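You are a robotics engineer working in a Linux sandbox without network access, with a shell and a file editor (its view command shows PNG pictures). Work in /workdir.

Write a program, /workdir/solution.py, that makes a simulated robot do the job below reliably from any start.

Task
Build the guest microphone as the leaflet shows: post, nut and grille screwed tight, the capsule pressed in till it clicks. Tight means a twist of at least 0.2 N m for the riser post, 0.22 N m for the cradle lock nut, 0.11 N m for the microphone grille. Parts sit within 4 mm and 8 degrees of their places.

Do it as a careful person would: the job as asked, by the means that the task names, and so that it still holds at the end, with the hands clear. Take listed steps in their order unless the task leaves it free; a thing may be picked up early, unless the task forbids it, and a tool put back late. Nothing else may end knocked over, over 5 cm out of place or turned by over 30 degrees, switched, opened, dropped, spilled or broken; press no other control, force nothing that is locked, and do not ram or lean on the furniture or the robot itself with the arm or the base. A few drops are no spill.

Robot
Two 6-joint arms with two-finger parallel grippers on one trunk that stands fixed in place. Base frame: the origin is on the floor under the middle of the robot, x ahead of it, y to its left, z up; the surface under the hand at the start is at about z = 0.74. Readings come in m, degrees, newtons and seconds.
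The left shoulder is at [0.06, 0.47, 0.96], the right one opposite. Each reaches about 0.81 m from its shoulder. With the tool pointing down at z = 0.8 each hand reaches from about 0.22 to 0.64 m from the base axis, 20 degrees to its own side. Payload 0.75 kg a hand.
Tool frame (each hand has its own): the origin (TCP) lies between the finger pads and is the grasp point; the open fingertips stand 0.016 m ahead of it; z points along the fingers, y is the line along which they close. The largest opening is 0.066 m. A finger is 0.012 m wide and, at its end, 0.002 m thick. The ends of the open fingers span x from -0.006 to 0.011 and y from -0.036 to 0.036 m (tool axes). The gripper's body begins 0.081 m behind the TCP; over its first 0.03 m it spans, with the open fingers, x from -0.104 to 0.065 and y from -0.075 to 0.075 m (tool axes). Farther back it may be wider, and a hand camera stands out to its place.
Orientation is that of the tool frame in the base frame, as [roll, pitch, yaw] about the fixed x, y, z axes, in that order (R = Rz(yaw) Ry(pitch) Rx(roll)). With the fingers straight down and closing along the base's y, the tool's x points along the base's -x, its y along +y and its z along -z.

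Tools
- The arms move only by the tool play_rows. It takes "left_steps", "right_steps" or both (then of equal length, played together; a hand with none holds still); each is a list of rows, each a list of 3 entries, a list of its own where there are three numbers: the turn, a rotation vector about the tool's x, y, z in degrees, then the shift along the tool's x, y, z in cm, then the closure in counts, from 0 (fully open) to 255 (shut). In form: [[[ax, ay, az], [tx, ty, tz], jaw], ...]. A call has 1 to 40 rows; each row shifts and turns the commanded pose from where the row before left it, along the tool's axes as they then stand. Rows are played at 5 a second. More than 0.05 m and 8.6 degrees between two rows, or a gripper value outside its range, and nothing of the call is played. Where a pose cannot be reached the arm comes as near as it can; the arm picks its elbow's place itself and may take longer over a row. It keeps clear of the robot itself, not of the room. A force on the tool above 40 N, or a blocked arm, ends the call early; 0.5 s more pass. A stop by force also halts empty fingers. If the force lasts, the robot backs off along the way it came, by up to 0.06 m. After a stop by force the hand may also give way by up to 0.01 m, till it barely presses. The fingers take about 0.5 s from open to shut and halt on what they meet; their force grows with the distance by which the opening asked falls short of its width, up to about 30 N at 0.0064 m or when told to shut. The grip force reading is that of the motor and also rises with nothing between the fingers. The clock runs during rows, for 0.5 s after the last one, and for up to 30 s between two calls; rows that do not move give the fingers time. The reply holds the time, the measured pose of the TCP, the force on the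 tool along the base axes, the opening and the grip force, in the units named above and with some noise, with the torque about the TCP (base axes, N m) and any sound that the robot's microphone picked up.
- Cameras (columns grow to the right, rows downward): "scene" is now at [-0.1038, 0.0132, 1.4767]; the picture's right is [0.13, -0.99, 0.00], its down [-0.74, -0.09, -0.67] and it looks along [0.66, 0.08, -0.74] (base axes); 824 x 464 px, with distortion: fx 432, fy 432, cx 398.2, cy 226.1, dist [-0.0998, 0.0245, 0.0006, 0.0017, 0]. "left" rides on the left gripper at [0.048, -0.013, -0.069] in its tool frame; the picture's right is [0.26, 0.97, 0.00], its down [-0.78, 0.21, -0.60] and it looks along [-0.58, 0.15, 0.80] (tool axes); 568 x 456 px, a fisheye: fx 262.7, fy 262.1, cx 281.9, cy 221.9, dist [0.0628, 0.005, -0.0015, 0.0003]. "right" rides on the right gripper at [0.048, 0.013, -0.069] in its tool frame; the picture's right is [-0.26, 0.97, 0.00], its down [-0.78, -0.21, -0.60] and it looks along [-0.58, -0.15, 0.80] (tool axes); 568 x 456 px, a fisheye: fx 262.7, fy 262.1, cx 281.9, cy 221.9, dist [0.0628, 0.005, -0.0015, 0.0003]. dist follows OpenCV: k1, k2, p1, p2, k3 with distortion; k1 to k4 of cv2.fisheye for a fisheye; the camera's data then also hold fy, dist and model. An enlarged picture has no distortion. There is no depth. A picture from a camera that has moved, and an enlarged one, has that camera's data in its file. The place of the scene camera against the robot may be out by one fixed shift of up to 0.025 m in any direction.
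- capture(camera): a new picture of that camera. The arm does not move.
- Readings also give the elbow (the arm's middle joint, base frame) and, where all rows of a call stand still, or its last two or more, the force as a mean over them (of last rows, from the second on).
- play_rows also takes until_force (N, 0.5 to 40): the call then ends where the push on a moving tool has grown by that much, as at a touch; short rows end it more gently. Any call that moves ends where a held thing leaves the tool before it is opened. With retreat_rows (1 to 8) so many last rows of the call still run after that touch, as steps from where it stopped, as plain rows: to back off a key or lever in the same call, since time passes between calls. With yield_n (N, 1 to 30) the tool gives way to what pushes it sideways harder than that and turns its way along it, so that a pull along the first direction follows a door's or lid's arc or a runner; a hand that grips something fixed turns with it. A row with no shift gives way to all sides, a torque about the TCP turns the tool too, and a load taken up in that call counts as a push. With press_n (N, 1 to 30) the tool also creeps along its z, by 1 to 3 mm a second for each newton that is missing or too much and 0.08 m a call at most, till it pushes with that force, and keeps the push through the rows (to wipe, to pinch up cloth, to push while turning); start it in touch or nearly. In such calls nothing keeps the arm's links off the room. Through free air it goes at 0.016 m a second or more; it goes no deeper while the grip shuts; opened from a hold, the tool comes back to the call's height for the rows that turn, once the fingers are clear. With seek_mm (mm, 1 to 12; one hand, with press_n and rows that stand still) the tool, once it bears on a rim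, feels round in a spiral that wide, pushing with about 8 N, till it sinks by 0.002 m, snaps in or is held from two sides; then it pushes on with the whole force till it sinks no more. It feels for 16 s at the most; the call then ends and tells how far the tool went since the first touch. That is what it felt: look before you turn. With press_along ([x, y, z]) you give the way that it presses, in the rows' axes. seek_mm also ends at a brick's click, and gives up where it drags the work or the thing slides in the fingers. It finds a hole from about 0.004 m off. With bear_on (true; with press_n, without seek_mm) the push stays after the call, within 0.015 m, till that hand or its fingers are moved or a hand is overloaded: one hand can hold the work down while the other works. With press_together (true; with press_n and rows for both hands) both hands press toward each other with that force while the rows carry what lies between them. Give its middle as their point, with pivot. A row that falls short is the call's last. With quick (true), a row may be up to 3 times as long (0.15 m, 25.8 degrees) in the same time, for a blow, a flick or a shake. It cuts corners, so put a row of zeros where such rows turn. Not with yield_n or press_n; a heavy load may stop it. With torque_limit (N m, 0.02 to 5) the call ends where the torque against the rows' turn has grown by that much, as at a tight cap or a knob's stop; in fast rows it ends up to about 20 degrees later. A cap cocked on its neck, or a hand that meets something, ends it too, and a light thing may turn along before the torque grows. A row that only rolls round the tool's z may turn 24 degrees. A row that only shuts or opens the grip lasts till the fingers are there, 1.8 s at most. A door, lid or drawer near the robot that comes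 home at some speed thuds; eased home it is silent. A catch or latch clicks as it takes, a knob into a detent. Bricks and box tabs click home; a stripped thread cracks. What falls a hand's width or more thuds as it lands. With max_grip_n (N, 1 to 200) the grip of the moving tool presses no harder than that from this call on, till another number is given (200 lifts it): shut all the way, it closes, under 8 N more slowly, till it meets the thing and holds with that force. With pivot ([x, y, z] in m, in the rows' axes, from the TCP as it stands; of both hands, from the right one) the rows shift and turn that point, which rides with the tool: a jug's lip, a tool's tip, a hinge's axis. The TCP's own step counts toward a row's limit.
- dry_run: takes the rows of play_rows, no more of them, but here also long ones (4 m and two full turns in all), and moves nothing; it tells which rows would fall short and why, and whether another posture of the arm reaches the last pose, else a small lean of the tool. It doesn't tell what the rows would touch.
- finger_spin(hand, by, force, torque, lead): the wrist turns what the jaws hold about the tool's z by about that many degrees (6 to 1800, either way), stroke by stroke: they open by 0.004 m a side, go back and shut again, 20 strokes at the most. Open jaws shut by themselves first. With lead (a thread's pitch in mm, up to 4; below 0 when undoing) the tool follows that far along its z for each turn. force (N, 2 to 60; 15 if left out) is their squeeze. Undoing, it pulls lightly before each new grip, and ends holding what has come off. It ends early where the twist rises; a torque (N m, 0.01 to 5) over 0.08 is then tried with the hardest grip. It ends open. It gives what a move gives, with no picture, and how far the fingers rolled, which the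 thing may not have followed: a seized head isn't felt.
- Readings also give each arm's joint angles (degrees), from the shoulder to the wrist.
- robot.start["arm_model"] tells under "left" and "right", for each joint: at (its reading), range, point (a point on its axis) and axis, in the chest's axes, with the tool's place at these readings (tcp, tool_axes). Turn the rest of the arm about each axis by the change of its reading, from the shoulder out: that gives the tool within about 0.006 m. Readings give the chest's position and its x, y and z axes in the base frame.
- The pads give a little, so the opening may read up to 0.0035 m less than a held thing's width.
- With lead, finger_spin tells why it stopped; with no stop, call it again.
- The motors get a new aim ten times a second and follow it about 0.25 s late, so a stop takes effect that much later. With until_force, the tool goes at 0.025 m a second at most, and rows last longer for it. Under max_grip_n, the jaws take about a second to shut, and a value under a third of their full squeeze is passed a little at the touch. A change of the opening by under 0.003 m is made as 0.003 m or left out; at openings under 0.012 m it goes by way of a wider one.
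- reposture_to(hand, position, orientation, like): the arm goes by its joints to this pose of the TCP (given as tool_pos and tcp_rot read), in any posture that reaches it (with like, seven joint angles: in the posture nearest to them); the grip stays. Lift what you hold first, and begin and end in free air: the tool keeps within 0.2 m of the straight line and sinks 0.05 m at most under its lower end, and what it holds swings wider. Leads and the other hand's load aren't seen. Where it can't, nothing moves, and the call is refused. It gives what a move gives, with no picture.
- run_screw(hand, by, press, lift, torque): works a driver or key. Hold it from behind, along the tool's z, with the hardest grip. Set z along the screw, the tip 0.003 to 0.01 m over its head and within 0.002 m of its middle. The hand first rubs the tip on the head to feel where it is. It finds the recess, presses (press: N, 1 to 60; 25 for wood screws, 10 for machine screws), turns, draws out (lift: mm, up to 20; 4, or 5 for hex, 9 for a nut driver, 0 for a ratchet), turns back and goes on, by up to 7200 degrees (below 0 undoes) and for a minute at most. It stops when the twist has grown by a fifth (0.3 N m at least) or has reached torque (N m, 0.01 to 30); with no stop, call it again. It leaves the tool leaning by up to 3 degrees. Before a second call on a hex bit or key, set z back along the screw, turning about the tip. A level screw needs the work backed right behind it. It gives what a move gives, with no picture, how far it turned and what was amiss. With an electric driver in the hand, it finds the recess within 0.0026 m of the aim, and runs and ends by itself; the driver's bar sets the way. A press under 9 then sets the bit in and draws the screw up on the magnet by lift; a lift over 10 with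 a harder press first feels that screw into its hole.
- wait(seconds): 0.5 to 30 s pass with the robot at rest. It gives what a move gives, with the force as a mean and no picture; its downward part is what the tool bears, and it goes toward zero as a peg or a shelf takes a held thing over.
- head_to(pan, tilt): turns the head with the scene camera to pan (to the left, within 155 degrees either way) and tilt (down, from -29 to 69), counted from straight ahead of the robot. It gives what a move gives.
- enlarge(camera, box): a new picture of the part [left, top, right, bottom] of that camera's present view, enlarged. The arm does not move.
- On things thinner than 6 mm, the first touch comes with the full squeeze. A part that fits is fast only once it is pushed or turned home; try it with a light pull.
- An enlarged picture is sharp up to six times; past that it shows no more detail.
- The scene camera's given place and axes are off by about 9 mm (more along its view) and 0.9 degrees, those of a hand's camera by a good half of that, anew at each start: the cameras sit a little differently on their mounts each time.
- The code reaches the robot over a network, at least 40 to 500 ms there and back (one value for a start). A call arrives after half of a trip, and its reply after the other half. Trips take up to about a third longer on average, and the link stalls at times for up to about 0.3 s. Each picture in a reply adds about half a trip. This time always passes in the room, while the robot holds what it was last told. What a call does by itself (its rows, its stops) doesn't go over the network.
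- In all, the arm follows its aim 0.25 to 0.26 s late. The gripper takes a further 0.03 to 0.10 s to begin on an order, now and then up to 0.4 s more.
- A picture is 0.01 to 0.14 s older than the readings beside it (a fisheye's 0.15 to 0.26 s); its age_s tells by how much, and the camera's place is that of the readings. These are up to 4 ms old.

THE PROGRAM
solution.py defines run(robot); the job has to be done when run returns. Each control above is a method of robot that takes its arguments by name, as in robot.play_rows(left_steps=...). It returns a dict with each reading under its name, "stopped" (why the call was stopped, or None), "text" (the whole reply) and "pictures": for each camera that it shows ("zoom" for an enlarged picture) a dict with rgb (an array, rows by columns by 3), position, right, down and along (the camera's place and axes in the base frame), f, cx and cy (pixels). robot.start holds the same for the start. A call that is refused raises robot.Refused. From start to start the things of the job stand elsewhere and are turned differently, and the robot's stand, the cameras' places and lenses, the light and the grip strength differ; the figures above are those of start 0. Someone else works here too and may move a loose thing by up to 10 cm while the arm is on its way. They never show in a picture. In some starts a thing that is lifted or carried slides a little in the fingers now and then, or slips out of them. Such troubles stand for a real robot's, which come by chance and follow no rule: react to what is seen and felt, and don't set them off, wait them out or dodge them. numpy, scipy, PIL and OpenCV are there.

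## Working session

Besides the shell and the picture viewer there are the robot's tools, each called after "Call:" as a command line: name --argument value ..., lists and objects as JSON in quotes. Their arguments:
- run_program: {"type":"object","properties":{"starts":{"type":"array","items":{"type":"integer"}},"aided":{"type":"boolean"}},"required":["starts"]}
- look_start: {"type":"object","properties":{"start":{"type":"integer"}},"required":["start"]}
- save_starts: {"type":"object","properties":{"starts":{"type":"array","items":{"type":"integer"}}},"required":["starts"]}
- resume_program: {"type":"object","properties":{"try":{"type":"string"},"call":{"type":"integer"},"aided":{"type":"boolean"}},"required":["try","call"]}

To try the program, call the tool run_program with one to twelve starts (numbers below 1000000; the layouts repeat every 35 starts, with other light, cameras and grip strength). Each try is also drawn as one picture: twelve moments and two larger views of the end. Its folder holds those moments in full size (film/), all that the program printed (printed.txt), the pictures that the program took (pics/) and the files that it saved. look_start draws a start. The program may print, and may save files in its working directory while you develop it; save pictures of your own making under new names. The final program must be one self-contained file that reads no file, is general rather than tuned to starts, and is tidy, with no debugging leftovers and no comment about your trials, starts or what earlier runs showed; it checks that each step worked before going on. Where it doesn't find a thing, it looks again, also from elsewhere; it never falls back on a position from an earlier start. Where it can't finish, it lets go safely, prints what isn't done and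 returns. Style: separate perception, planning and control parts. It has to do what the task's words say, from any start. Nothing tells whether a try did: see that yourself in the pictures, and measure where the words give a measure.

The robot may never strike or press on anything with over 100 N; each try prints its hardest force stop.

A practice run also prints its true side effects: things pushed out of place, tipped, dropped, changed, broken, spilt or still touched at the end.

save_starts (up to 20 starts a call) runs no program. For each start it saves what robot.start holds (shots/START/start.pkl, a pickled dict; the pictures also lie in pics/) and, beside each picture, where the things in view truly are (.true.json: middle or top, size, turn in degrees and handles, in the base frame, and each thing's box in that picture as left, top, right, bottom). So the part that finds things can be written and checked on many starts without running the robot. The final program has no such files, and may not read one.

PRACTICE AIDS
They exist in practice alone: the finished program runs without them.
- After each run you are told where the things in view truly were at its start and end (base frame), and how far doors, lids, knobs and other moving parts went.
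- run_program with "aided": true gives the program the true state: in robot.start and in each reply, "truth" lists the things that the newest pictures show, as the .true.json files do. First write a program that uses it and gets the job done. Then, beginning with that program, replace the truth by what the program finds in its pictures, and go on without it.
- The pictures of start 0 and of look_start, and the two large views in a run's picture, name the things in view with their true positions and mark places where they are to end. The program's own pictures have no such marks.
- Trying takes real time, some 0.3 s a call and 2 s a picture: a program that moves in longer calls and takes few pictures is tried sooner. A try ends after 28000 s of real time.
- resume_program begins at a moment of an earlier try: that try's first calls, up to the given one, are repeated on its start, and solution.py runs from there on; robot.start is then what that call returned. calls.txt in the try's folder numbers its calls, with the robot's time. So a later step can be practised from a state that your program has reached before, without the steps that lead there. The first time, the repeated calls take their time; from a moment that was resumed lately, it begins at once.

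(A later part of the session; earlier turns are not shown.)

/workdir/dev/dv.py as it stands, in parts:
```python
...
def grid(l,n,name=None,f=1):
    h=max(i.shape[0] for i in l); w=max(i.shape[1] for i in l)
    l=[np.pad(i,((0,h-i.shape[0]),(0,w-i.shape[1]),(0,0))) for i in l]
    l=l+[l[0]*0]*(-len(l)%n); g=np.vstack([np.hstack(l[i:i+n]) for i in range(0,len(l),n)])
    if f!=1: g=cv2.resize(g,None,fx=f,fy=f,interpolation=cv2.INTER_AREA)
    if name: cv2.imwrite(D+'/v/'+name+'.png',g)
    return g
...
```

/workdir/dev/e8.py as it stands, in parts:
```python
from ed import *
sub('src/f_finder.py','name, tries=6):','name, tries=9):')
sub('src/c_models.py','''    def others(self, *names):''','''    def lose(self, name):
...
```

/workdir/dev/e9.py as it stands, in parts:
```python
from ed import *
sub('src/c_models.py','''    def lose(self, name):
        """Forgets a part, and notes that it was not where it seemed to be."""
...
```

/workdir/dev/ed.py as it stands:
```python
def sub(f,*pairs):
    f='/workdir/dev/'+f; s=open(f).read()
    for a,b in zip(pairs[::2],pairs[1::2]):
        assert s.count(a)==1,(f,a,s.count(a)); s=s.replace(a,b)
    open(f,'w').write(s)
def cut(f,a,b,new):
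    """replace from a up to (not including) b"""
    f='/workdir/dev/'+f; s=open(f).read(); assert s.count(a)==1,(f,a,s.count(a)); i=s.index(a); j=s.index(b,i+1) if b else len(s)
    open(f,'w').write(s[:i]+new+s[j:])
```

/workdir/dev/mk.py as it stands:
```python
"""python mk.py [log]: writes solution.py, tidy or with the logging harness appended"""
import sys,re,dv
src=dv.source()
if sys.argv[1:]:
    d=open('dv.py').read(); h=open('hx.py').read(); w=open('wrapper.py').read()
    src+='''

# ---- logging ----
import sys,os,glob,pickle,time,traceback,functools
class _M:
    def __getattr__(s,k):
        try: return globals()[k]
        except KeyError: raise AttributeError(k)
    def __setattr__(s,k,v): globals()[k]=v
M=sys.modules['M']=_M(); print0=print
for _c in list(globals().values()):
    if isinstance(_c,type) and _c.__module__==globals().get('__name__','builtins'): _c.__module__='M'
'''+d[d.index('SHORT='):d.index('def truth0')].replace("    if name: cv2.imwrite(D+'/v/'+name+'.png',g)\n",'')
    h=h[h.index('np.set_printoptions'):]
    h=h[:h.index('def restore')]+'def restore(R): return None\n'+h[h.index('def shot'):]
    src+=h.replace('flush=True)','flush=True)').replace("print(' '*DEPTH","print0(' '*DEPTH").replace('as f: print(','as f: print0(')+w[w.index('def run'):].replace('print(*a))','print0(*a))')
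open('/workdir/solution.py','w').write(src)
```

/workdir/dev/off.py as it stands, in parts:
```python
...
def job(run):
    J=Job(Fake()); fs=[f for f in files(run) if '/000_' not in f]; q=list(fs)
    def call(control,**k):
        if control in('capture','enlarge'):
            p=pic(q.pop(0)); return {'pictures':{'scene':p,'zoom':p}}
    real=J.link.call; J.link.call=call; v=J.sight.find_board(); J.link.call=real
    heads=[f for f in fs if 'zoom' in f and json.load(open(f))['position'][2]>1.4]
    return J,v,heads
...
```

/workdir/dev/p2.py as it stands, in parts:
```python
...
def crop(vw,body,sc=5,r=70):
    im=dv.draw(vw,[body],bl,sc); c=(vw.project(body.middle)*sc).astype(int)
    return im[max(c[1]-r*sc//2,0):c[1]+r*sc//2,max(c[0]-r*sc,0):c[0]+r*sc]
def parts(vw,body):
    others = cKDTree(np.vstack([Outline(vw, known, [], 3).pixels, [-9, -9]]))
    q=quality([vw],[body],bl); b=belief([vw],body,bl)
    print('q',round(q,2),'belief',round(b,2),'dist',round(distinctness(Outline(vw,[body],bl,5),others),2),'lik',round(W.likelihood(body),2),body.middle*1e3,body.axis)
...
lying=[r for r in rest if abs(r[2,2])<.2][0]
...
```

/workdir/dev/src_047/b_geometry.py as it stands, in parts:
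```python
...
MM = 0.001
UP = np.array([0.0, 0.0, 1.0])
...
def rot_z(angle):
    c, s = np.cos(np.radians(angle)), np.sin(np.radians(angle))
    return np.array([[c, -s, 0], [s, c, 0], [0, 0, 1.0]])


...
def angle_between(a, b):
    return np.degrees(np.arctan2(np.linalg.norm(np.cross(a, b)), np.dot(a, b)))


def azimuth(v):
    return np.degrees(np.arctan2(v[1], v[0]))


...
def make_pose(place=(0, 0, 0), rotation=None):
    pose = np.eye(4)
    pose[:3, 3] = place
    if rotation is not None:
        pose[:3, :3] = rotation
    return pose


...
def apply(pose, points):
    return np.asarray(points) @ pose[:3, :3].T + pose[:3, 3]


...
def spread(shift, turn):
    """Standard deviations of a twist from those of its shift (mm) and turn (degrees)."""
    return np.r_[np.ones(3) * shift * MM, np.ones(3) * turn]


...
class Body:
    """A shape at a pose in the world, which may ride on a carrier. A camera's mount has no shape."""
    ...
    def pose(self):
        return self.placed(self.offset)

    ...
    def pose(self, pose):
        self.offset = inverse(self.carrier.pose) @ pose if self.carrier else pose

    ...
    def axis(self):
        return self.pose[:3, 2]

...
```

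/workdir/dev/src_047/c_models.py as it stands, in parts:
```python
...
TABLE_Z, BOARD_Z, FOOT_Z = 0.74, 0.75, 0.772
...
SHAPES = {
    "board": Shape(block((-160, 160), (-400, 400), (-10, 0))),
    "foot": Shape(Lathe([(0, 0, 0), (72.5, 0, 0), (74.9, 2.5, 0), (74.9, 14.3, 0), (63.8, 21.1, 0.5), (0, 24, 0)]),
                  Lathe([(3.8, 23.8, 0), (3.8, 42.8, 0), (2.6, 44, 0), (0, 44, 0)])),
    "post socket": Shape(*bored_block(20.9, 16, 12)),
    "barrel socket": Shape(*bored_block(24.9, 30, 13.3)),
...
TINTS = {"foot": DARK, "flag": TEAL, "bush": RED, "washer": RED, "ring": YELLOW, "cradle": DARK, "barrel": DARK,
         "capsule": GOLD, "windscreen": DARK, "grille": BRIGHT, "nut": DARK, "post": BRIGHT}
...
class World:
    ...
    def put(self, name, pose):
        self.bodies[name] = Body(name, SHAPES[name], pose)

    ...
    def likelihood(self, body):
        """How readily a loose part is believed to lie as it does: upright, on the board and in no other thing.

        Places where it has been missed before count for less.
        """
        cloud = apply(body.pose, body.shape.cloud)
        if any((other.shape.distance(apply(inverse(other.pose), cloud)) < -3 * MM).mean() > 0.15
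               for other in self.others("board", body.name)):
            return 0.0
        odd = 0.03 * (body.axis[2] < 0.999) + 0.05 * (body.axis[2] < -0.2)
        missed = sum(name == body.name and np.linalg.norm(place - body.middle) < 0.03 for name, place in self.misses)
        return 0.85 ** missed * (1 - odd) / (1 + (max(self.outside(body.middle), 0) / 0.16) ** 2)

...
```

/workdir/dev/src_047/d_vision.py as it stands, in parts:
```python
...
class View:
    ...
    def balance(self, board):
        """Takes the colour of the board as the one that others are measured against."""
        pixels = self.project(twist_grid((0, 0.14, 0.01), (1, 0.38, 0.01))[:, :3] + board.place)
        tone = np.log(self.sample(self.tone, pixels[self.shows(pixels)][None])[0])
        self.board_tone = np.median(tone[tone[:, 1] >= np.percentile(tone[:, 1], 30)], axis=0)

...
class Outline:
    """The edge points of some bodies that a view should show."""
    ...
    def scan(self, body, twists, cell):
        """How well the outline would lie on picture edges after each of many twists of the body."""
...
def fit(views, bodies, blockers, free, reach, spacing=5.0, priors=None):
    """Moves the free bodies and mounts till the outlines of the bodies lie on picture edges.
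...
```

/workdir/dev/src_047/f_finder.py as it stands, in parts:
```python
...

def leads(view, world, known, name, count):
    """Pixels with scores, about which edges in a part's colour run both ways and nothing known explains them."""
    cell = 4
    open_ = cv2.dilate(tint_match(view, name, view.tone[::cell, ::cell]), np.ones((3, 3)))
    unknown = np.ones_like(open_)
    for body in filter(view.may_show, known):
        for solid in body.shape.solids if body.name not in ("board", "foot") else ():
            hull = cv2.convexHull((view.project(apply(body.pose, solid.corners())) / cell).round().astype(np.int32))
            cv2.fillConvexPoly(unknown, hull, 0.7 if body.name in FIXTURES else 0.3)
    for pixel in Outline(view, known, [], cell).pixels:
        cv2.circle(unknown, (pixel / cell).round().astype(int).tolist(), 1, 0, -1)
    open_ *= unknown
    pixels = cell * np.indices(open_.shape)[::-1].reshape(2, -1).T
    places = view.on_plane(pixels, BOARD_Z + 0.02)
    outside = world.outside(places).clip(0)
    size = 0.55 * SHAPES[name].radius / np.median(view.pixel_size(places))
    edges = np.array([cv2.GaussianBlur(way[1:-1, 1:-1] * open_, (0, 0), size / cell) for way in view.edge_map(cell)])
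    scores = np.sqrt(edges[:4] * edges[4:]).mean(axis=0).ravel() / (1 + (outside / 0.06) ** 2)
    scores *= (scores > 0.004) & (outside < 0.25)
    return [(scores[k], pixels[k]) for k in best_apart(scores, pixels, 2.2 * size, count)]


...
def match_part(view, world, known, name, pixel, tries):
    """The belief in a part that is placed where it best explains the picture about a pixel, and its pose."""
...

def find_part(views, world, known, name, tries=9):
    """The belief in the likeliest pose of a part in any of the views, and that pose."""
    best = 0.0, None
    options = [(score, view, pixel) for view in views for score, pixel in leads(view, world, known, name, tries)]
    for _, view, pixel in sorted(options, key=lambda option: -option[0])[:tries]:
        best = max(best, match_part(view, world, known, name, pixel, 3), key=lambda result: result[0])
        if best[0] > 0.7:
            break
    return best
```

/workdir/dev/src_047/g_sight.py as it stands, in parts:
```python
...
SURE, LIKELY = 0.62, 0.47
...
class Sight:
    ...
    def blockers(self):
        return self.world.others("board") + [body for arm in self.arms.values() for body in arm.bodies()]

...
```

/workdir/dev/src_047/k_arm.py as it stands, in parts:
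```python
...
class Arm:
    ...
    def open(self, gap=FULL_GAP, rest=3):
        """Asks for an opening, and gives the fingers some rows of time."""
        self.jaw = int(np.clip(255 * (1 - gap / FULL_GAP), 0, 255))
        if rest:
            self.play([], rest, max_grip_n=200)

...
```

View /workdir/dev/v/p2.png

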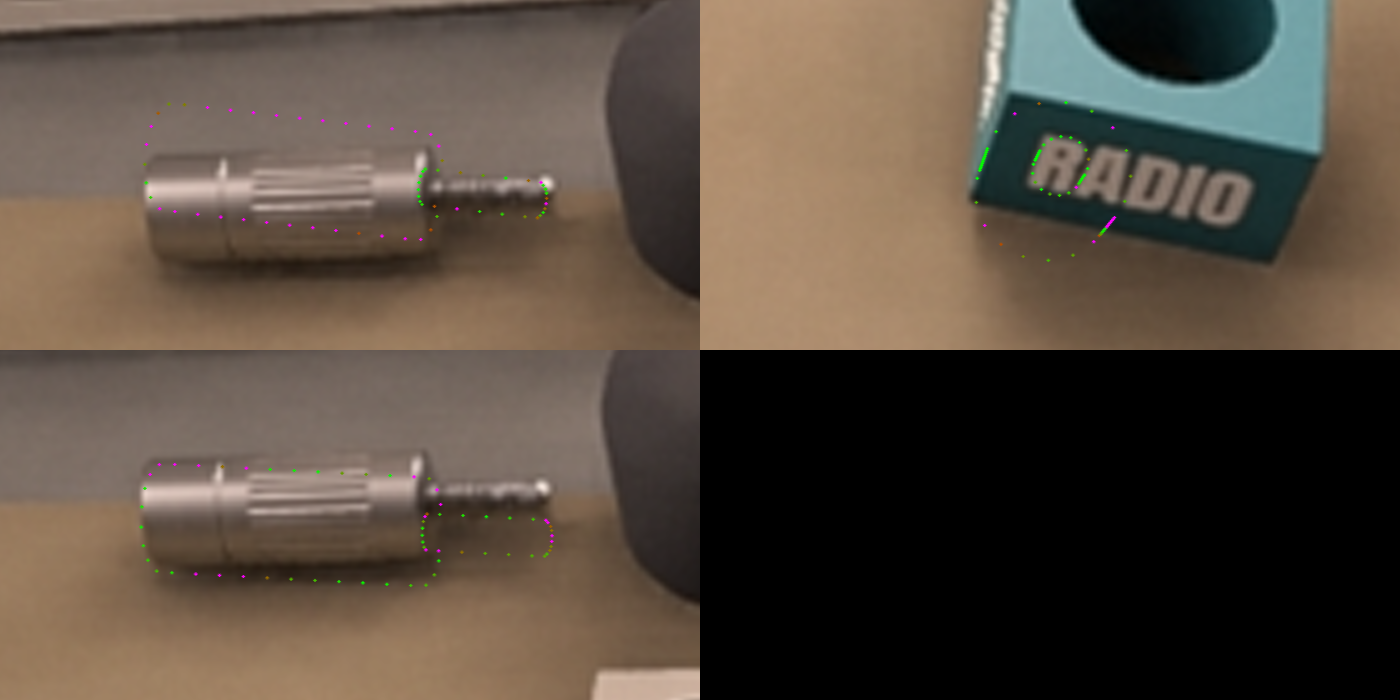

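```bash
cd /workdir/dev; export OPENBLAS_NUM_THREADS=1; grep -n "def search" -A32 src/*.py | cut -d- -f3- | head -60; grep -n "def quality(views" -A8 src/*.py; cat >> p2.py <<'E'
ims=[]
for x,yaw in((.655,-87),(.655,-90),(.653,-88)):
    a=azimuth(lying[:3,2]); pose=make_pose([x,.241,BOARD_Z],rot_z(yaw-a))@lying
    body=Body('post',SHAPES['post'],pose)
    fit([vw],[body],bl,{body:spread([2,2,.1],[.1,.1,2])},1.5*MM); parts(vw,body); ims.append(crop(vw,body))
    for cell in (3,4,5): print(cell,Outline(vw,[body],[],2*cell).scan(body,np.zeros((1,6)),cell))
dv.grid(ims,2,'p2')
E
timeout 500 python p2.py | tail -12
```

```text
src/e_calibration.py:3:def search(views, bodies, blockers, body, deviation, tries=5, samples=6000):
    """Finds one of the bodies, or the mount, anywhere within a wide spread. Returns the quality of the fit."""
    root = np.linalg.cholesky(np.linalg.inv(information(deviation)))
    draws = np.random.default_rng(0).normal(size=(samples, 6)) @ root.T
    prior, offset, view, found = body.pose, body.offset, views[0], []
    outline = Outline(view, bodies, blockers, 10)
    if len(outline.points) < 5:
        return 0.0
    flow = outline.flow(body).reshape(-1, 6)
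    metric = 2 * flow.T @ flow / len(flow)
    cell = int(np.clip(np.sqrt(np.trace(root.T @ metric @ root)) / 6, 2, 8))
    scores = outline.scan(body, 1.4 * draws, cell)
    while len(found) < tries and scores.max() > 0:
        twist = 1.4 * draws[scores.argmax()]
        apart = 1.4 * draws - twist
        scores[((apart @ metric) * apart).sum(axis=1) < (3 * cell) ** 2] = 0
        body.pose = nudged(prior, twist)
        near = Outline(view, bodies, blockers, 10)
        body.pose = nudged(body.pose, 0.3 * draws[near.scan(body, 0.3 * draws[:samples // 3], max(2, cell // 2)).argmax()])
        reach = 2 * cell * np.median(view.pixel_size(outline.points))
        for share in (1, 0.4):
            fit(views, bodies, blockers, {body: deviation}, share * reach, 7, {body: offset})
        found.append((quality(views, bodies, blockers), body.pose))
    best, body.pose = max(found, key=lambda entry: entry[0], default=(0.0, prior))
    return best


def quality(views, bodies, blockers):
    outlines = [Outline(view, bodies, blockers, 5) for view in views]
    return sum(o.support() @ o.weights for o in outlines) / (sum(o.weights.sum() for o in outlines) + 3)


# =============================================================================
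src/e_calibration.py:30:def quality(views, bodies, blockers):
src/e_calibration.py-31-    outlines = [Outline(view, bodies, blockers, 5) for view in views]
src/e_calibration.py-32-    return sum(o.support() @ o.weights for o in outlines) / (sum(o.weights.sum() for o in outlines) + 3)
src/e_calibration.py-33-
src/e_calibration.py-34-
src/e_calibration.py-35-# =============================================================================
src/e_calibration.py-36-# Perception: where a hand truly is
src/e_calibration.py-37-# =============================================================================
src/e_calibration.py-38-
q 0.64 belief 0.64 dist 1 lik 0.97 [656.59 242.35 761.01] [ 0.04 -1.   -0.  ]
3 [0.56]
4 [0.64]
5 [0.58]
q 0.65 belief 0.65 dist 1 lik 0.97 [656.79 242.34 761.01] [ 0.02 -1.    0.  ]
3 [0.56]
4 [0.63]
5 [0.57]
q 0.53 belief 0.53 dist 0.95 lik 0.97 [650.97 242.   761.  ] [ 0.04 -1.    0.  ]
3 [0.61]
4 [0.67]
5 [0.63]
```

```bash
cd /workdir/dev; export OPENBLAS_NUM_THREADS=1; cat ed.py; python - <<'E'
from ed import *
sub('f_finder','''def leads(view, world, known, name, count):
    """Pixels with scores, about which edges in a part's colour run both ways and nothing known explains them."""''','''def leads(view, world, known, name, margin, count):
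    """Pixels with scores, about which edges in a part's colour run both ways and nothing known explains them.

    Only what lies within a margin of the board counts.
    """''')
sub('f_finder','''    open_ *= unknown
    pixels =''','''    pixels =''')
sub('f_finder','''    size = 0.55 *''','''    open_ *= unknown * (outside < margin).reshape(open_.shape)
    size = 0.55 *''')
sub('f_finder','''    scores *= (scores > 0.004) & (outside < 0.25)''','''    scores *= (scores > 0.004) & (outside < margin)''')
sub('f_finder','''def find_part(views, world, known, name, tries=9):
    """The belief in the likeliest pose of a part in any of the views, and that pose."""
    best = 0.0, None
    options = [(score, view, pixel) for view in views for score, pixel in leads(view, world, known, name, tries)]
    for _, view, pixel in sorted(options, key=lambda option: -option[0])[:tries]:
        best = max(best, match_part(view, world, known, name, pixel, 3), key=lambda result: result[0])
        if best[0] > 0.7:
            break
    return best''','''def find_part(views, world, known, name):
    """The belief in the likeliest pose of a part in any of the views, and that pose. The board is searched first."""
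    best = 0.0, None
    for margin, tries in ((0.01, 4), (0.25, 9)):
        options = [(score, view, pixel) for view in views for score, pixel in leads(view, world, known, name, margin, tries)]
        for _, view, pixel in sorted(options, key=lambda option: -option[0])[:tries]:
            best = max(best, match_part(view, world, known, name, pixel, 3), key=lambda result: result[0])
            if best[0] > 0.7:
                return best
    return best''')
sub('c_models','''        odd = 0.03 * (body.axis[2] < 0.999) + 0.05 * (body.axis[2] < -0.2)
''','''        toppling = body.shape.high[2] > 4 * body.shape.high[0] and 0.6 < abs(body.axis[2]) < 0.97
        odd = 0.03 * (body.axis[2] < 0.999) + 0.05 * (body.axis[2] < -0.2) + 0.35 * toppling
''')
E
python - <<'E'
import dv
M=dv.M
for n in M.TINTS: print(n,M.SHAPES[n].high*1e3,M.SHAPES[n].high[2]>4*M.SHAPES[n].high[0])
E
cat > p3.py <<'E'
from off import *
import io,contextlib
for run in sys.argv[1:]:
    t=time.time()
    J,v,H=job(run); W=J.world; out=[]
    for lvl in (SURE,LIKELY):
      for n in TINTS:
        if n in W: continue
        b,p=find_part(v,W,[W['board'],*J.sight.blockers()],n)
        if b>lvl: W.put(n,p); m=apply(p,SHAPES[n].middle)*1e3; out.append(f"{n} {b:.2f} ({m[0]:.0f},{m[1]:.0f},{m[2]:.0f}) t{angle_between(p[:3,2],UP):.0f}")
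        elif lvl==LIKELY: out.append(f"{n} MISSING {b:.2f}")
    print(run,round(time.time()-t),'|'.join(out),flush=True)
E
ls /workdir/runs | tail -36 | tr '\n' ' '
(timeout 560 python p3.py 047_start100 $(ls /workdir/runs | grep ^047 | grep -v 100 | head -5) > o1.txt 2>&1 &) ; timeout 560 python p3.py $(ls /workdir/runs | grep start65) $(ls /workdir/runs | grep ^047 | grep -v 100 | tail -6) > o2.txt 2>&1; sleep 5; cat o1.txt o2.txt
```

```text
def sub(f,*pairs):
    f='/workdir/dev/'+f; s=open(f).read()
    for a,b in zip(pairs[::2],pairs[1::2]):
        assert s.count(a)==1,(f,a,s.count(a)); s=s.replace(a,b)
    open(f,'w').write(s)
def cut(f,a,b,new):
    """replace from a up to (not including) b"""
    f='/workdir/dev/'+f; s=open(f).read(); assert s.count(a)==1,(f,a,s.count(a)); i=s.index(a); j=s.index(b,i+1) if b else len(s)
    open(f,'w').write(s[:i]+new+s[j:])
foot [74.9 74.9 44. ] False
flag [24.9 24.9 32. ] False
bush [21.4 21.4 25. ] False
washer [16.85 16.85  9.  ] False
ring [19.9 19.9 11. ] False
cradle [78.4 22.4 18. ] False
barrel [ 18.35  18.35 118.  ] True
capsule [11.4 11.4 29. ] False
windscreen [28.9 28.9 51.6] False
grille [20.7 20.7 47.3] False
nut [12.7 12.7 13. ] False
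post [11. 11. 81.] True
045_start20 045_start21 045_start22 045_start23 045_start24 045_start25 045_start26 045_start27 045_start28 045_start29 045_start30 045_start31 046_start32 046_start33 046_start34 046_start38 046_start45 046_start48 046_start51 046_start59 046_start61 046_start64 046_start65 046_start66 047_start100 047_start72 047_start74 047_start77 047_start79 047_start81 047_start84 047_start85 047_start87 047_start88 047_start89 047_start96 047_start100 22 foot 0.90 (551,-56,772) t0|flag 0.88 (408,-277,766) t0|bush 0.85 (529,78,763) t0|washer 0.82 (424,84,755) t0|ring 0.84 (340,-22,755) t31|cradle 0.83 (440,225,759) t0|barrel 0.84 (604,-379,809) t0|capsule 0.66 (618,-287,764) t0|windscreen 0.87 (661,159,776) t0|grille 0.84 (542,-450,774) t0|nut 0.89 (464,310,757) t0|post MISSING 0.38
047_start72 18 foot 0.80 (459,39,772) t0|flag 0.87 (401,-349,766) t1|bush 0.88 (513,332,763) t0|washer 0.86 (390,237,755) t0|ring 0.90 (302,-175,756) t0|cradle 0.80 (409,355,759) t0|barrel 0.86 (478,-316,809) t0|capsule 0.71 (403,-185,761) t90|windscreen 0.70 (554,192,777) t2|grille 0.70 (493,-89,774) t0|nut 0.83 (423,183,757) t0|post 0.59 (349,176,761) t90
047_start74 18 foot 0.85 (443,39,772) t0|flag 0.93 (383,-147,766) t0|bush 0.91 (541,239,763) t0|washer 0.86 (422,224,755) t0|ring 0.84 (299,-369,752) t22|cradle 0.83 (322,355,759) t0|barrel 0.85 (515,-145,809) t0|capsule 0.80 (475,-358,761) t90|windscreen 0.92 (321,196,776) t0|grille 0.71 (606,-255,761) t90|nut 0.89 (395,368,757) t0|post 0.59 (377,279,761) t90
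047_start77 20 foot 0.77 (461,-9,772) t0|flag 0.94 (412,-217,766) t0|bush 0.87 (518,355,763) t0|washer 0.80 (366,162,755) t0|ring 0.89 (314,3,756) t0|cradle 0.71 (397,281,759) t0|barrel 0.78 (453,-290,809) t0|capsule 0.75 (307,-349,761) t90|windscreen 0.86 (467,160,776) t0|nut 0.78 (591,143,748) t18|grille MISSING 0.20|post MISSING 0.44
047_start79 27 foot 0.86 (518,27,772) t0|flag 0.96 (508,147,766) t0|bush 0.90 (615,265,763) t0|washer 0.89 (499,226,755) t0|ring 0.90 (338,57,756) t1|cradle 0.86 (449,342,759) t0|barrel 0.88 (596,-298,809) t0|windscreen 0.90 (569,392,776) t0|grille 0.82 (363,-204,774) t0|nut 0.90 (628,321,757) t0|capsule 0.60 (425,-195,761) t90|post 0.57 (402,212,761) t90
047_start81 14 foot 0.71 (468,54,772) t0|flag 0.89 (318,-115,766) t0|bush 0.87 (486,331,763) t0|washer 0.86 (368,259,755) t0|ring 0.89 (561,-282,756) t0|cradle 0.82 (348,370,759) t0|barrel 0.87 (489,-96,809) t0|windscreen 0.90 (468,210,776) t0|grille 0.76 (413,-283,774) t0|nut 0.87 (557,286,757) t0|post 0.78 (447,403,761) t90|capsule 0.55 (633,-18,751) t90
046_start65 24 foot 0.82 (552,-58,772) t0|flag 0.85 (409,-279,766) t0|bush 0.81 (530,76,763) t0|washer 0.84 (425,82,755) t0|ring 0.82 (342,-24,755) t31|cradle 0.73 (441,223,759) t0|barrel 0.86 (606,-381,809) t0|capsule 0.69 (619,-289,764) t0|windscreen 0.80 (661,157,777) t4|grille 0.74 (543,-452,774) t1|nut 0.88 (466,308,757) t0|post MISSING 0.44
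047_start84 22 foot 0.90 (552,29,772) t0|flag 0.92 (357,24,766) t0|bush 0.88 (587,397,763) t0|washer 0.88 (499,378,755) t0|ring 0.82 (390,-379,752) t22|cradle 0.84 (431,345,759) t0|barrel 0.85 (565,-139,809) t0|windscreen 0.81 (550,191,776) t0|grille 0.76 (411,-216,774) t0|nut 0.87 (638,339,757) t0|capsule 0.60 (614,-448,751) t90|post 0.56 (539,269,761) t91
047_start85 21 foot 0.90 (548,68,772) t0|flag 0.87 (602,-329,766) t0|bush 0.90 (618,431,763) t0|washer 0.90 (528,296,755) t0|ring 0.90 (436,136,756) t0|cradle 0.87 (448,420,759) t1|barrel 0.85 (381,-250,809) t0|capsule 0.89 (392,-174,761) t90|windscreen 0.90 (659,199,776) t0|grille 0.83 (515,-64,774) t0|nut 0.91 (634,307,757) t0|post 0.68 (414,219,761) t90
047_start87 10 foot 0.84 (501,-2,772) t0|flag 0.88 (609,-200,766) t1|bush 0.87 (578,339,763) t0|washer 0.88 (457,190,755) t0|ring 0.91 (541,-384,756) t0|cradle 0.86 (381,314,759) t0|barrel 0.82 (310,-246,809) t1|capsule 0.81 (470,-397,762) t92|windscreen 0.91 (467,308,776) t0|grille 0.82 (342,-158,774) t0|nut 0.90 (474,243,757) t0|post 0.75 (598,178,761) t90
047_start88 18 foot 0.73 (528,19,772) t0|flag 0.92 (330,-113,766) t1|bush 0.84 (398,243,763) t0|washer 0.87 (507,196,754) t0|ring 0.90 (490,-166,756) t0|cradle 0.82 (396,371,760) t1|barrel 0.86 (469,-255,809) t0|capsule 0.65 (482,-105,761) t90|windscreen 0.88 (527,374,776) t0|grille 0.84 (412,-379,774) t0|nut 0.83 (585,278,757) t0|post 0.69 (461,255,761) t90
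047_start89 14 foot 0.86 (506,-22,772) t0|flag 0.93 (453,-169,766) t0|bush 0.88 (592,279,763) t0|washer 0.86 (543,145,755) t0|ring 0.90 (351,-4,756) t0|cradle 0.82 (385,293,760) t1|barrel 0.80 (315,-261,809) t1|capsule 0.73 (648,-171,755) t180|windscreen 0.90 (473,250,776) t0|grille 0.64 (671,-270,761) t90|nut 0.86 (499,329,757) t0|post 0.74 (410,147,761) t90
047_start96 12 foot 0.86 (475,30,772) t0|flag 0.88 (512,-96,766) t0|bush 0.85 (459,287,763) t0|washer 0.89 (441,346,755) t0|ring 0.89 (332,66,756) t0|cradle 0.86 (343,277,760) t1|barrel 0.86 (325,-4,809) t0|capsule 0.72 (548,-188,761) t90|windscreen 0.88 (616,165,770) t9|grille 0.76 (341,-115,774) t0|nut 0.90 (514,184,757) t0|post 0.77 (548,400,761) t90Traceback (most recent call last):
  File "<stdin>", line 2, in <module>
  File "/workdir/dev/ed.py", line 2, in sub
    f='/workdir/dev/'+f; s=open(f).read()
                           ~~~~^^^
FileNotFoundError: [Errno 2] No such file or directory: '/workdir/dev/f_finder'
```

```bash
cd /workdir/runs; for r in 047_*; do echo "$r: $(grep -E "cradle .*misfit|swivel cradle|^lock_cradle|^ *lock_cradle|unlock" $r/dbg.txt | sed -E 's/.*(swivel cradle[^[]*).*/\1/; s/.*unlock_cradle.*/UNLOCK/; s/.*lock_cradle ([^[]*).*/LOCK \1/; s/.* y(-?[0-9.]+).*/\1/' | tr '\n' ' ' | cut -c1-420)"; done; cd /workdir/dev; sed -n '/def swivel/,/def hold_barrel/p' src/m_fitter.py
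```

```text
047_start100: 5.8 0.1 0.1 swivel cradle 1.5 1.5  3.1 2.0 3.4 3.3 swivel cradle 3 1.5  8.3 8.0 swivel cradle 3 1.5  7.7 3.0 1.6 3.5 swivel cradle 3 1.5  1.3 
047_start72: 5.9 -0.1 -0.1 swivel cradle 1.5 1.5  -1.2 -0.1 
047_start74: 6.2 -0.4 -0.4 swivel cradle 1.5 1.5  0.0 1.6 -5.8 -5.6 swivel cradle 3 1.5  -5.3 2.2 -2.8 -4.6 swivel cradle 3 1.5  -2.0 1.6 -2.9 
047_start77: -5.0 -0.7 -0.7 swivel cradle 1.5 1.5  -0.3 2.0 0.4 1.9 swivel cradle 3 1.5  -2.4 
047_start79: -6.3 -0.2 -0.2 swivel cradle 1.5 1.5  -1.4 -0.4 
047_start81: 4.3 0.1 0.1 swivel cradle 1.5 1.5  -1.4 0.8 
047_start84: -5.2 -0.5 -0.5 swivel cradle 1.5 1.5  -1.3 1.7 0.1 0.2 
047_start85: -5.1 0.3 0.3 swivel cradle 1.5 1.5  -4.2 -4.2 swivel cradle 3 1.5  -4.6 2.8 -0.2 -2.4 
047_start87: 0.2 -0.3 -0.3 swivel cradle 1.5 1.5  6.0 0.6 6.3 6.3 swivel cradle 3 1.5  6.8 3.8 3.2 3.0 swivel cradle 3 1.5  2.7 3.2 swivel cradle 3 1.5  2.3 
047_start88: -0.3 0.3 0.3 swivel cradle 1.5 1.5  -8.8 -8.9 swivel cradle 3 1.5  -9.8 -0.3 -0.3 0.6 0.5 -1.7 -1.7 -0.6 -0.6 2.7 -1.4 -2.1 
047_start89: -4.8 1.4 1.4 swivel cradle 1.5 1.5  -3.3 0.8 -15.6 -15.5 swivel cradle 3 1.5  -16.1 3.2 -0.5 -1.2 
047_start96: -0.2 -0.3 -0.3 swivel cradle 1.5 1.5  -1.2 -0.9 
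    def swivel(self, name, lead=0.0, within=2.0):
        """Turns a part about its axis till it faces the way it should, or lead short of that."""
        body = self.world[name]
        for _ in range(9):
            if abs(lead - self.world.misfit(name)[3]) < within:
                return
            grasp, limit = self.take_to_swivel(name, lead - self.world.misfit(name)[3])
            arm, turn = grasp.arm, np.clip(lead - self.world.misfit(name)[3], -limit, limit)
            angles = np.linspace(0, turn + np.sign(turn) * 0.7, int(abs(turn) / 5) + 2)[1:]
            arm.follow([arm.model.joints(turned(arm.pose, rot_z(angle), body.place)) for angle in angles], 0.2, 0, 2)
            self.let_go(arm, FULL_GAP if name == "flag" else grasp.opening)
            body.pose = turned(body.pose, rot_z(turn), body.place)
            self.check(arm, name)
        if abs(lead - self.world.misfit(name)[3]) > within + 2:
            raise Trouble(f"the {name} does not turn to its place")

    def close_in(self, arm, pose):
        """Slides the open hand in to a pose."""
        arm.glide(nudged(pose, 0.2 * twist_between(pose, arm.pose)), learn=0.7)
        arm.settle(pose, 0.8 * MM, 1.2 * MM, GRIP_POINT, 5)

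    def press_home(self, name):
        """Presses a part down that has stuck on its way: where it stands highest, or else on both sides."""
        body, (radius, top) = self.world[name], PARTS[name].rim
        for attempt in range(7):
            if self.world.seated(name) or not self.world.engaged(name):
                break
            cocked = self.world.misfit(name)[2] > 5.5
            spot = top * UP + cocked * radius * unit(body.pose[2, :3] * [1, 1, 0])
            level = self.on_axis(name, top)[2] - attempt * 0.5 * MM
            self.press(name, spot, 0 if cocked else max(2 * radius - 2 * MM, 0), level)
        if not self.world.seated(name):
            raise Trouble(f"the {name} does not go down to its seat")

    def click_home(self, name):
        """Presses a part into its catch. Without the click, only its height can show that it is in."""
        for _ in range(3):
            clicked = self.press(name, PARTS[name].rim[1] * UP, 0)
            sideways, height, _, _ = self.world.misfit(name)
            if sideways < 4 * MM and height < (1 if clicked else 0.45) * PARTS[name].stop:
                return
        raise Trouble(f"the {name} does not click in")

    def press(self, name, spot, gap, level=0.0):
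        """Presses ever harder about a spot of a part, with the fingertips a gap apart, till they are down to a level.

        It ends early at a click, and tells whether there was one.
        """
        body = self.world[name]
        arm, pose = plan_press(self.rooms(name).values(), apply(body.pose, spot), gap)
        self.stand_by(self.other(arm))
        arm.open(gap, rest=0)
        self.travel(arm, arm.model.joints(shifted(pose, HOVER * UP)))
        self.check(arm, name)
        pose = shifted(pose, apply(body.pose, spot) - apply(pose, FINGERTIP))
        arm.glide(shifted(pose, 0.012 * UP), learn=0.7)
        arm.settle(shifted(pose, 4 * MM * UP), 0.8 * MM, 1.5 * MM, FINGERTIP, 5)
        self.link.sounds.clear()
        correction, force = np.zeros(3), 1.0
        for _ in range(24):
            before = apply(arm.pose, FINGERTIP)
            arm.glide(shifted(pose, correction + min(arm.miss(pose, FINGERTIP)[1], 0) * UP), learn=0, push=force, rest=2)
            tip = apply(arm.pose, FINGERTIP)
            down = tip[2] < level + (1.5 if force > 10 else -0.3) * MM
            if down or self.link.heard("snap", "click") or force > 31 or arm.force[2] > 30:
                break
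            correction += 0.4 * (apply(pose, FINGERTIP) - tip) * [1, 1, 0]
            force += 2.5 if before[2] - tip[2] < 0.8 * MM else 1
        arm.relax()
        arm.glide(shifted(pose, HOVER * UP), learn=0.5, rest=2)
        arm.open()
        before, body.pose = body.pose, self.world.on_seat(name)
        self.check(arm, name, [before])
        return self.link.heard("snap", "click")
```

```bash
cd /workdir/dev; export OPENBLAS_NUM_THREADS=1; cat o1.txt o2.txt | sort > base.txt; python - <<'E'
from ed import *
F='src/f_finder.py'
sub(F,'''def leads(view, world, known, name, count):
    """Pixels with scores, about which edges in a part's colour run both ways and nothing known explains them."""''','''def leads(view, world, known, name, margin, count):
    """Pixels with scores, about which edges in a part's colour run both ways and nothing known explains them.

    Only what lies within a margin of the board counts.
    """''')
sub(F,'''    open_ *= unknown
    pixels =''','''    pixels =''')
sub(F,'''    size = 0.55 *''','''    open_ *= unknown * (outside < margin).reshape(open_.shape)
    size = 0.55 *''')
sub(F,'''    scores *= (scores > 0.004) & (outside < 0.25)''','''    scores *= (scores > 0.004) & (outside < margin)''')
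cut(F,'def find_part(',None,'''def find_part(views, world, known, name):
    """The belief in the likeliest pose of a part in any of the views, and that pose. The board is searched first."""
    best = 0.0, None
    for margin, tries in ((0.01, 4), (0.25, 9)):
        found = [(score, view, pixel) for view in views for score, pixel in leads(view, world, known, name, margin, tries)]
        for _, view, pixel in sorted(found, key=lambda lead: -lead[0])[:tries]:
            best = max(best, match_part(view, world, known, name, pixel, 3), key=lambda result: result[0])
            if best[0] > 0.7:
                return best
    return best
''')
sub('src/c_models.py','''        odd = 0.03 * (body.axis[2] < 0.999) + 0.05 * (body.axis[2] < -0.2)
''','''        toppling = body.shape.high[2] > 4 * body.shape.high[0] and 0.6 < abs(body.axis[2]) < 0.97
        odd = 0.03 * (body.axis[2] < 0.999) + 0.05 * (body.axis[2] < -0.2) + 0.35 * toppling
''')
E
diff -r src src_047 | head -70
(timeout 560 python p3.py 047_start100 $(ls /workdir/runs | grep ^047 | grep -v 100 | head -5) > o1.txt 2>&1 &) ; timeout 560 python p3.py $(ls /workdir/runs | grep start65) $(ls /workdir/runs | grep ^047 | grep -v 100 | tail -6) > o2.txt 2>&1; sleep 5; cat o1.txt o2.txt | sort > new.txt; python - <<'E'
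for a,b in zip(open('base.txt'),open('new.txt')):
    ra,ta,a=a.strip().split(' ',2); rb,tb,b=b.strip().split(' ',2)
    A={x.split()[0]:x for x in a.split('|')}; B={x.split()[0]:x for x in b.split('|')}
    print(ra,rb,ta,tb,[(A[k],B[k]) for k in A if A[k]!=B[k]])
E
```

```text
diff -r src/c_models.py src_047/c_models.py
264,265c264
<         toppling = body.shape.high[2] > 4 * body.shape.high[0] and 0.6 < abs(body.axis[2]) < 0.97
<         odd = 0.03 * (body.axis[2] < 0.999) + 0.05 * (body.axis[2] < -0.2) + 0.35 * toppling
---
>         odd = 0.03 * (body.axis[2] < 0.999) + 0.05 * (body.axis[2] < -0.2)
diff -r src/f_finder.py src_047/f_finder.py
28,32c28,29
< def leads(view, world, known, name, margin, count):
<     """Pixels with scores, about which edges in a part's colour run both ways and nothing known explains them.
< 
<     Only what lies within a margin of the board counts.
<     """
---
> def leads(view, world, known, name, count):
>     """Pixels with scores, about which edges in a part's colour run both ways and nothing known explains them."""
41a39
>     open_ *= unknown
45d42
<     open_ *= unknown * (outside < margin).reshape(open_.shape)
49c46
<     scores *= (scores > 0.004) & (outside < margin)
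---
>     scores *= (scores > 0.004) & (outside < 0.25)
108,109c105,106
< def find_part(views, world, known, name):
<     """The belief in the likeliest pose of a part in any of the views, and that pose. The board is searched first."""
---
> def find_part(views, world, known, name, tries=9):
>     """The belief in the likeliest pose of a part in any of the views, and that pose."""
111,116c108,112
<     for margin, tries in ((0.01, 4), (0.25, 9)):
<         found = [(score, view, pixel) for view in views for score, pixel in leads(view, world, known, name, margin, tries)]
<         for _, view, pixel in sorted(found, key=lambda lead: -lead[0])[:tries]:
<             best = max(best, match_part(view, world, known, name, pixel, 3), key=lambda result: result[0])
<             if best[0] > 0.7:
<                 return best
---
>     options = [(score, view, pixel) for view in views for score, pixel in leads(view, world, known, name, tries)]
>     for _, view, pixel in sorted(options, key=lambda option: -option[0])[:tries]:
>         best = max(best, match_part(view, world, known, name, pixel, 3), key=lambda result: result[0])
>         if best[0] > 0.7:
>             break
046_start65 046_start65 24 23 [('windscreen 0.80 (661,157,777) t4', 'windscreen 0.80 (660,157,777) t4'), ('grille 0.74 (543,-452,774) t1', 'grille 0.75 (543,-452,774) t1'), ('post MISSING 0.44', 'post 0.52 (648,238,766) t83')]
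047_start100 047_start100 22 19 [('cradle 0.83 (440,225,759) t0', 'cradle 0.82 (440,225,759) t0'), ('grille 0.84 (542,-450,774) t0', 'grille 0.85 (542,-450,774) t1'), ('post MISSING 0.38', 'post 0.66 (654,242,763) t87')]
047_start72 047_start72 18 25 [('barrel 0.86 (478,-316,809) t0', 'barrel 0.85 (478,-316,809) t0')]
047_start74 047_start74 18 24 []
047_start77 047_start77 20 29 []
047_start79 047_start79 27 27 []
047_start81 047_start84 14 28 [('foot 0.71 (468,54,772) t0', 'foot 0.90 (552,29,772) t0'), ('flag 0.89 (318,-115,766) t0', 'flag 0.92 (357,24,766) t0'), ('bush 0.87 (486,331,763) t0', 'bush 0.88 (587,397,763) t0'), ('washer 0.86 (368,259,755) t0', 'washer 0.88 (499,378,755) t0'), ('ring 0.89 (561,-282,756) t0', 'ring 0.82 (390,-379,752) t22'), ('cradle 0.82 (348,370,759) t0', 'cradle 0.84 (431,345,759) t0'), ('barrel 0.87 (489,-96,809) t0', 'barrel 0.85 (565,-139,809) t0'), ('windscreen 0.90 (468,210,776) t0', 'windscreen 0.81 (550,191,776) t0'), ('grille 0.76 (413,-283,774) t0', 'grille 0.76 (411,-216,774) t0'), ('nut 0.87 (557,286,757) t0', 'nut 0.87 (638,339,757) t0'), ('post 0.78 (447,403,761) t90', 'post 0.56 (539,269,761) t91'), ('capsule 0.55 (633,-18,751) t90', 'capsule 0.60 (614,-448,751) t90')]
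047_start84 047_start85 22 19 [('foot 0.90 (552,29,772) t0', 'foot 0.90 (548,68,772) t0'), ('flag 0.92 (357,24,766) t0', 'flag 0.87 (602,-329,766) t0'), ('bush 0.88 (587,397,763) t0', 'bush 0.90 (618,431,763) t0'), ('washer 0.88 (499,378,755) t0', 'washer 0.90 (528,296,755) t0'), ('ring 0.82 (390,-379,752) t22', 'ring 0.90 (436,136,756) t0'), ('cradle 0.84 (431,345,759) t0', 'cradle 0.87 (448,420,759) t1'), ('barrel 0.85 (565,-139,809) t0', 'barrel 0.85 (381,-250,809) t0'), ('windscreen 0.81 (550,191,776) t0', 'windscreen 0.90 (659,199,776) t0'), ('grille 0.76 (411,-216,774) t0', 'grille 0.83 (515,-64,774) t0'), ('nut 0.87 (638,339,757) t0', 'nut 0.91 (634,307,757) t0'), ('capsule 0.60 (614,-448,751) t90', 'capsule 0.89 (392,-174,761) t90'), ('post 0.56 (539,269,761) t91', 'post 0.68 (414,219,761) t90')]
047_start85 047_start87 21 10 [('foot 0.90 (548,68,772) t0', 'foot 0.84 (501,-2,772) t0'), ('flag 0.87 (602,-329,766) t0', 'flag 0.88 (609,-200,766) t1'), ('bush 0.90 (618,431,763) t0', 'bush 0.87 (578,339,763) t0'), ('washer 0.90 (528,296,755) t0', 'washer 0.88 (457,190,755) t0'), ('ring 0.90 (436,136,756) t0', 'ring 0.91 (541,-384,756) t0'), ('cradle 0.87 (448,420,759) t1', 'cradle 0.86 (381,314,759) t0'), ('barrel 0.85 (381,-250,809) t0', 'barrel 0.82 (310,-246,809) t1'), ('capsule 0.89 (392,-174,761) t90', 'capsule 0.81 (470,-397,762) t92'), ('windscreen 0.90 (659,199,776) t0', 'windscreen 0.91 (467,308,776) t0'), ('grille 0.83 (515,-64,774) t0', 'grille 0.82 (342,-158,774) t0'), ('nut 0.91 (634,307,757) t0', 'nut 0.90 (474,243,757) t0'), ('post 0.68 (414,219,761) t90', 'post 0.75 (598,178,761) t90')]
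047_start87 047_start88 10 17 [('foot 0.84 (501,-2,772) t0', 'foot 0.73 (528,19,772) t0'), ('flag 0.88 (609,-200,766) t1', 'flag 0.92 (330,-113,766) t1'), ('bush 0.87 (578,339,763) t0', 'bush 0.84 (398,243,763) t0'), ('washer 0.88 (457,190,755) t0', 'washer 0.87 (507,196,754) t0'), ('ring 0.91 (541,-384,756) t0', 'ring 0.90 (490,-166,756) t0'), ('cradle 0.86 (381,314,759) t0', 'cradle 0.82 (396,371,760) t1'), ('barrel 0.82 (310,-246,809) t1', 'barrel 0.86 (469,-255,809) t0'), ('capsule 0.81 (470,-397,762) t92', 'capsule 0.65 (482,-105,761) t90'), ('windscreen 0.91 (467,308,776) t0', 'windscreen 0.88 (527,374,776) t0'), ('grille 0.82 (342,-158,774) t0', 'grille 0.84 (412,-379,774) t0'), ('nut 0.90 (474,243,757) t0', 'nut 0.83 (585,278,757) t0'), ('post 0.75 (598,178,761) t90', 'post 0.69 (461,255,761) t90')]
047_start88 047_start89 18 13 [('foot 0.73 (528,19,772) t0', 'foot 0.86 (506,-22,772) t0'), ('flag 0.92 (330,-113,766) t1', 'flag 0.93 (453,-169,766) t0'), ('bush 0.84 (398,243,763) t0', 'bush 0.88 (592,279,763) t0'), ('washer 0.87 (507,196,754) t0', 'washer 0.86 (543,145,755) t0'), ('ring 0.90 (490,-166,756) t0', 'ring 0.90 (351,-4,756) t0'), ('cradle 0.82 (396,371,760) t1', 'cradle 0.82 (386,293,759) t0'), ('barrel 0.86 (469,-255,809) t0', 'barrel 0.80 (315,-261,809) t1'), ('capsule 0.65 (482,-105,761) t90', 'capsule 0.73 (648,-171,755) t180'), ('windscreen 0.88 (527,374,776) t0', 'windscreen 0.90 (473,250,776) t0'), ('grille 0.84 (412,-379,774) t0', 'grille 0.64 (671,-270,761) t90'), ('nut 0.83 (585,278,757) t0', 'nut 0.86 (499,329,757) t0'), ('post 0.69 (461,255,761) t90', 'post 0.74 (410,147,761) t90')]
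047_start89 047_start96 14 12 [('foot 0.86 (506,-22,772) t0', 'foot 0.86 (475,30,772) t0'), ('flag 0.93 (453,-169,766) t0', 'flag 0.88 (512,-96,766) t0'), ('bush 0.88 (592,279,763) t0', 'bush 0.85 (459,287,763) t0'), ('washer 0.86 (543,145,755) t0', 'washer 0.89 (441,346,755) t0'), ('ring 0.90 (351,-4,756) t0', 'ring 0.89 (332,66,756) t0'), ('cradle 0.82 (385,293,760) t1', 'cradle 0.86 (343,277,760) t2'), ('barrel 0.80 (315,-261,809) t1', 'barrel 0.86 (325,-4,809) t0'), ('capsule 0.73 (648,-171,755) t180', 'capsule 0.72 (548,-188,761) t90'), ('windscreen 0.90 (473,250,776) t0', 'windscreen 0.88 (616,165,770) t9'), ('grille 0.64 (671,-270,761) t90', 'grille 0.76 (341,-115,774) t0'), ('nut 0.86 (499,329,757) t0', 'nut 0.90 (514,184,757) t0'), ('post 0.74 (410,147,761) t90', 'post 0.77 (548,400,761) t90')]
```

```bash
cd /workdir/dev; export OPENBLAS_NUM_THREADS=1; grep start81 o1.txt | cut -c1-600; head -30 ../runs/047_start77/dbg.txt | cut -c1-200; python mk.py; (timeout 400 python mock.py 7 > m1.txt 2>&1 &); timeout 400 python mock.py 30 > m2.txt 2>&1; sleep 20; tail -3 m1.txt m2.txt | cut -c1-300; awk 'length>125' ../solution.py | wc -l; wc -l ../solution.py; grep -n "open(\|pickle\|truth\|FORCE\|#" ../solution.py | grep -v "# ====\|\.open(\|def open" | head -40
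```

```text
FORCE redo
survey foot flag bush washer ring cradle barrel capsule windscreen grille missing nut missing post missing cpu27
survey grille missing nut missing post missing cpu10
find_camera 0.84 [ 49.8 -11.5 -73.1]
find_camera 0.89 [ 50.5  17.1 -81.6]
survey grille missing nut post cpu8
find grille [58 t115]
 survey grille
FOUND grille [ 524.9 -324.5  773.7] 0
move washer [60 t115]
 plan_move <left washer final=False lean 35 cam 0.6 h11.0 c1.2 [-29  35 108 -55  47 -57]> <left washer final=True lean 35 cam 0.6 h11.0 c1.4 [ -43   49   71  -38   38 -117]> cpu8
  examine o001 washer 0.83  
 grasp True gap 31.5 sq 12.0
 insert <left washer final=True lean 35 cam 0.6 h11.0 c1.4 [ -43   49   71  -38   38 -118]> [70 t151]
  examine o002 washer 0.82  misfit s0.4 h30.7 t1.5 y0.0
  lower 23.0..13.0 got 12.6 s0.3 F2
  lower 13.0..0.0 got 0.6 s1.2 F3
 examine o003 washer 0.87  misfit s0.4 h0.7 t1.0 y0.0
** washer misfit s0.4 h0.7 t1.0 y0.0 
== checkpoint washer call 89 t 173.3
move post [89 t173]
 plan_move <left post final=False lean 25 cam -0.4 h38.0 c1.3 [-20  37  98  -2  22   0]> <left post final=True lean 65 cam 0.9 h38.0 c0.5 [-58  44  93 123  34  37]>
   seek post
  examine o004 post 0.38  
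  !! Trouble the post is not where it was thought to be
>> Trying again: the post is not where it was thought to be.
recover [92 t182]
 review [92 t182]
  survey post missing cpu5
find post [97 t189]
0
2909 ../solution.py
41:# Geometry
335:# Models: the parts, the work place and the robot
382:# The colours of the parts against that of the board: means and spreads of the
383:# logarithms of red to green, of blue to green and of green.
390:# What is fixed to the board, and where it stands from the middle of the board's top (mm).
409:# The parts in the order of the leaflet.
426:# The parts whose turn about their axis matters, with the angle after which they look the same.
430:# The hand frame has the tool's axes, with x = 0 in the middle of the fingertips.
701:# The grips of last resort, for a part that lies awkwardly: endwise, askew or off its middle.
717:# The grips by which a part that is built in is swivelled about its axis.
719:# The grips by which a threaded part is run down, and by which it is tightened: on its flats, where it has any.
741:# Perception: pictures, and fitting shapes to their edges
1012:# Perception: where a hand truly is
1076:# Perception: finding a part that may lie anywhere
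1193:# Perception: the cameras
1357:# Planning: clearance and paths
1463:# Planning: grasps and regrasps
1652:# Planning: postures for watching, turning, holding, pressing and pushing
1856:# Control: one arm
2071:# Control: looking about, and moving parts
2426:# Control: screwing, swivelling and pressing
2741:# The job
tail: option used in invalid context -- 3
```

```bash
cd /workdir/dev; tail -n 3 m1.txt | cut -c1-300; tail -n 3 m2.txt | cut -c1-300; cat o1.txt | tail -n 1 | cut -c1-700; sed -n 30,60p ../runs/047_start77/dbg.txt | cut -c1-200; pgrep -fa "python" | head; sed -n 1,40p ../solution.py
```

```text
    T=pickle.load(open(f'/workdir/runs/031_start{start}/data.pkl','rb'))['truth']
                  ~~~~^^^^^^^^^^^^^^^^^^^^^^^^^^^^^^^^^^^^^^^^^^^^^^^^^
FileNotFoundError: [Errno 2] No such file or directory: '/workdir/runs/031_start30/data.pkl'
047_start81 14 foot 0.71 (468,54,772) t0|flag 0.89 (318,-115,766) t0|bush 0.87 (486,331,763) t0|washer 0.86 (368,259,755) t0|ring 0.89 (561,-282,756) t0|cradle 0.82 (348,370,759) t0|barrel 0.87 (489,-96,809) t0|windscreen 0.90 (468,210,776) t0|grille 0.76 (413,-283,774) t0|nut 0.87 (557,286,757) t0|post 0.78 (447,403,761) t90|capsule 0.55 (631,-19,751) t90
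find post [97 t189]
 survey post missing
 survey post missing cpu4
 survey post missing
 survey post missing
 survey post missing cpu4
 survey post missing
 survey post missing cpu3
 survey post missing
 survey post missing
 survey post missing
 survey post missing
 survey post missing
 survey post missing cpu4
 survey post
FOUND post [549.5 286.9 761. ] 90
move post [129 t273]
 plan_move <left post final=False lean 27 cam 0.4 h38.0 c2.0 [-25  37  98  29  26 148]> <left post final=True lean 65 cam -0.9 h38.0 c0.5 [ -61   46   88  104   41 -130]>
   seek post
  examine o005 post 0.58  
 grasp True gap 21.1 sq 33.2
 insert <left post final=True lean 65 cam -0.9 h38.0 c0.5 [ -61   46   87  104   41 -130]> [139 t296]
  examine o006 post 0.69  misfit s0.8 h19.7 t2.2 y0.0
  lower 14.0..4.0 got 10.5 s2.0 F4
  feel 10.5 -> 5.1 in 2 F[ 0.2 -2.1 -1.8] 
 examine o007 post 0.76  misfit s0.5 h5.4 t0.4 y0.0
run_down post 0.0007 [157 t324]
 plan_orbit <orbit left lean 35 -0..-100>
 examine o008 post 0.78  misfit s0.3 h5.6 t0.2 y0.0
 examine o009 post 0.79  misfit s0.8 h5.1 t0.4 y0.0
 examine o010 post 0.79  misfit s1.0 h4.5 t0.6 y0.0
20057 timeout 400 python mock.py 7
"""Builds the guest microphone with two arms and three cameras.

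The file has five parts: geometry, the models of the parts and of the robot,
perception, planning and control. The job itself comes last.

Lengths are in metres and angles in degrees, save the drawings of the parts,
which are in millimetres. The frame of all world poses is the base frame as
pinned to the parts board, whose top is the plane z = BOARD_Z.
"""
import contextlib
import copy
import heapq
import itertools
from collections import Counter
from functools import cache, cached_property

import cv2
import numpy as np
from scipy.spatial import ConvexHull, cKDTree
from scipy.spatial.transform import Rotation

cv2.setNumThreads(1)


class Trouble(Exception):
    """A step has not worked."""


class Slip(Trouble):
    """What a hand held has left it."""


class Cramped(Trouble):
    """No hand has room at a place."""

    def __init__(self, message, place):
        super().__init__(message)
        self.place = place

# =============================================================================
```

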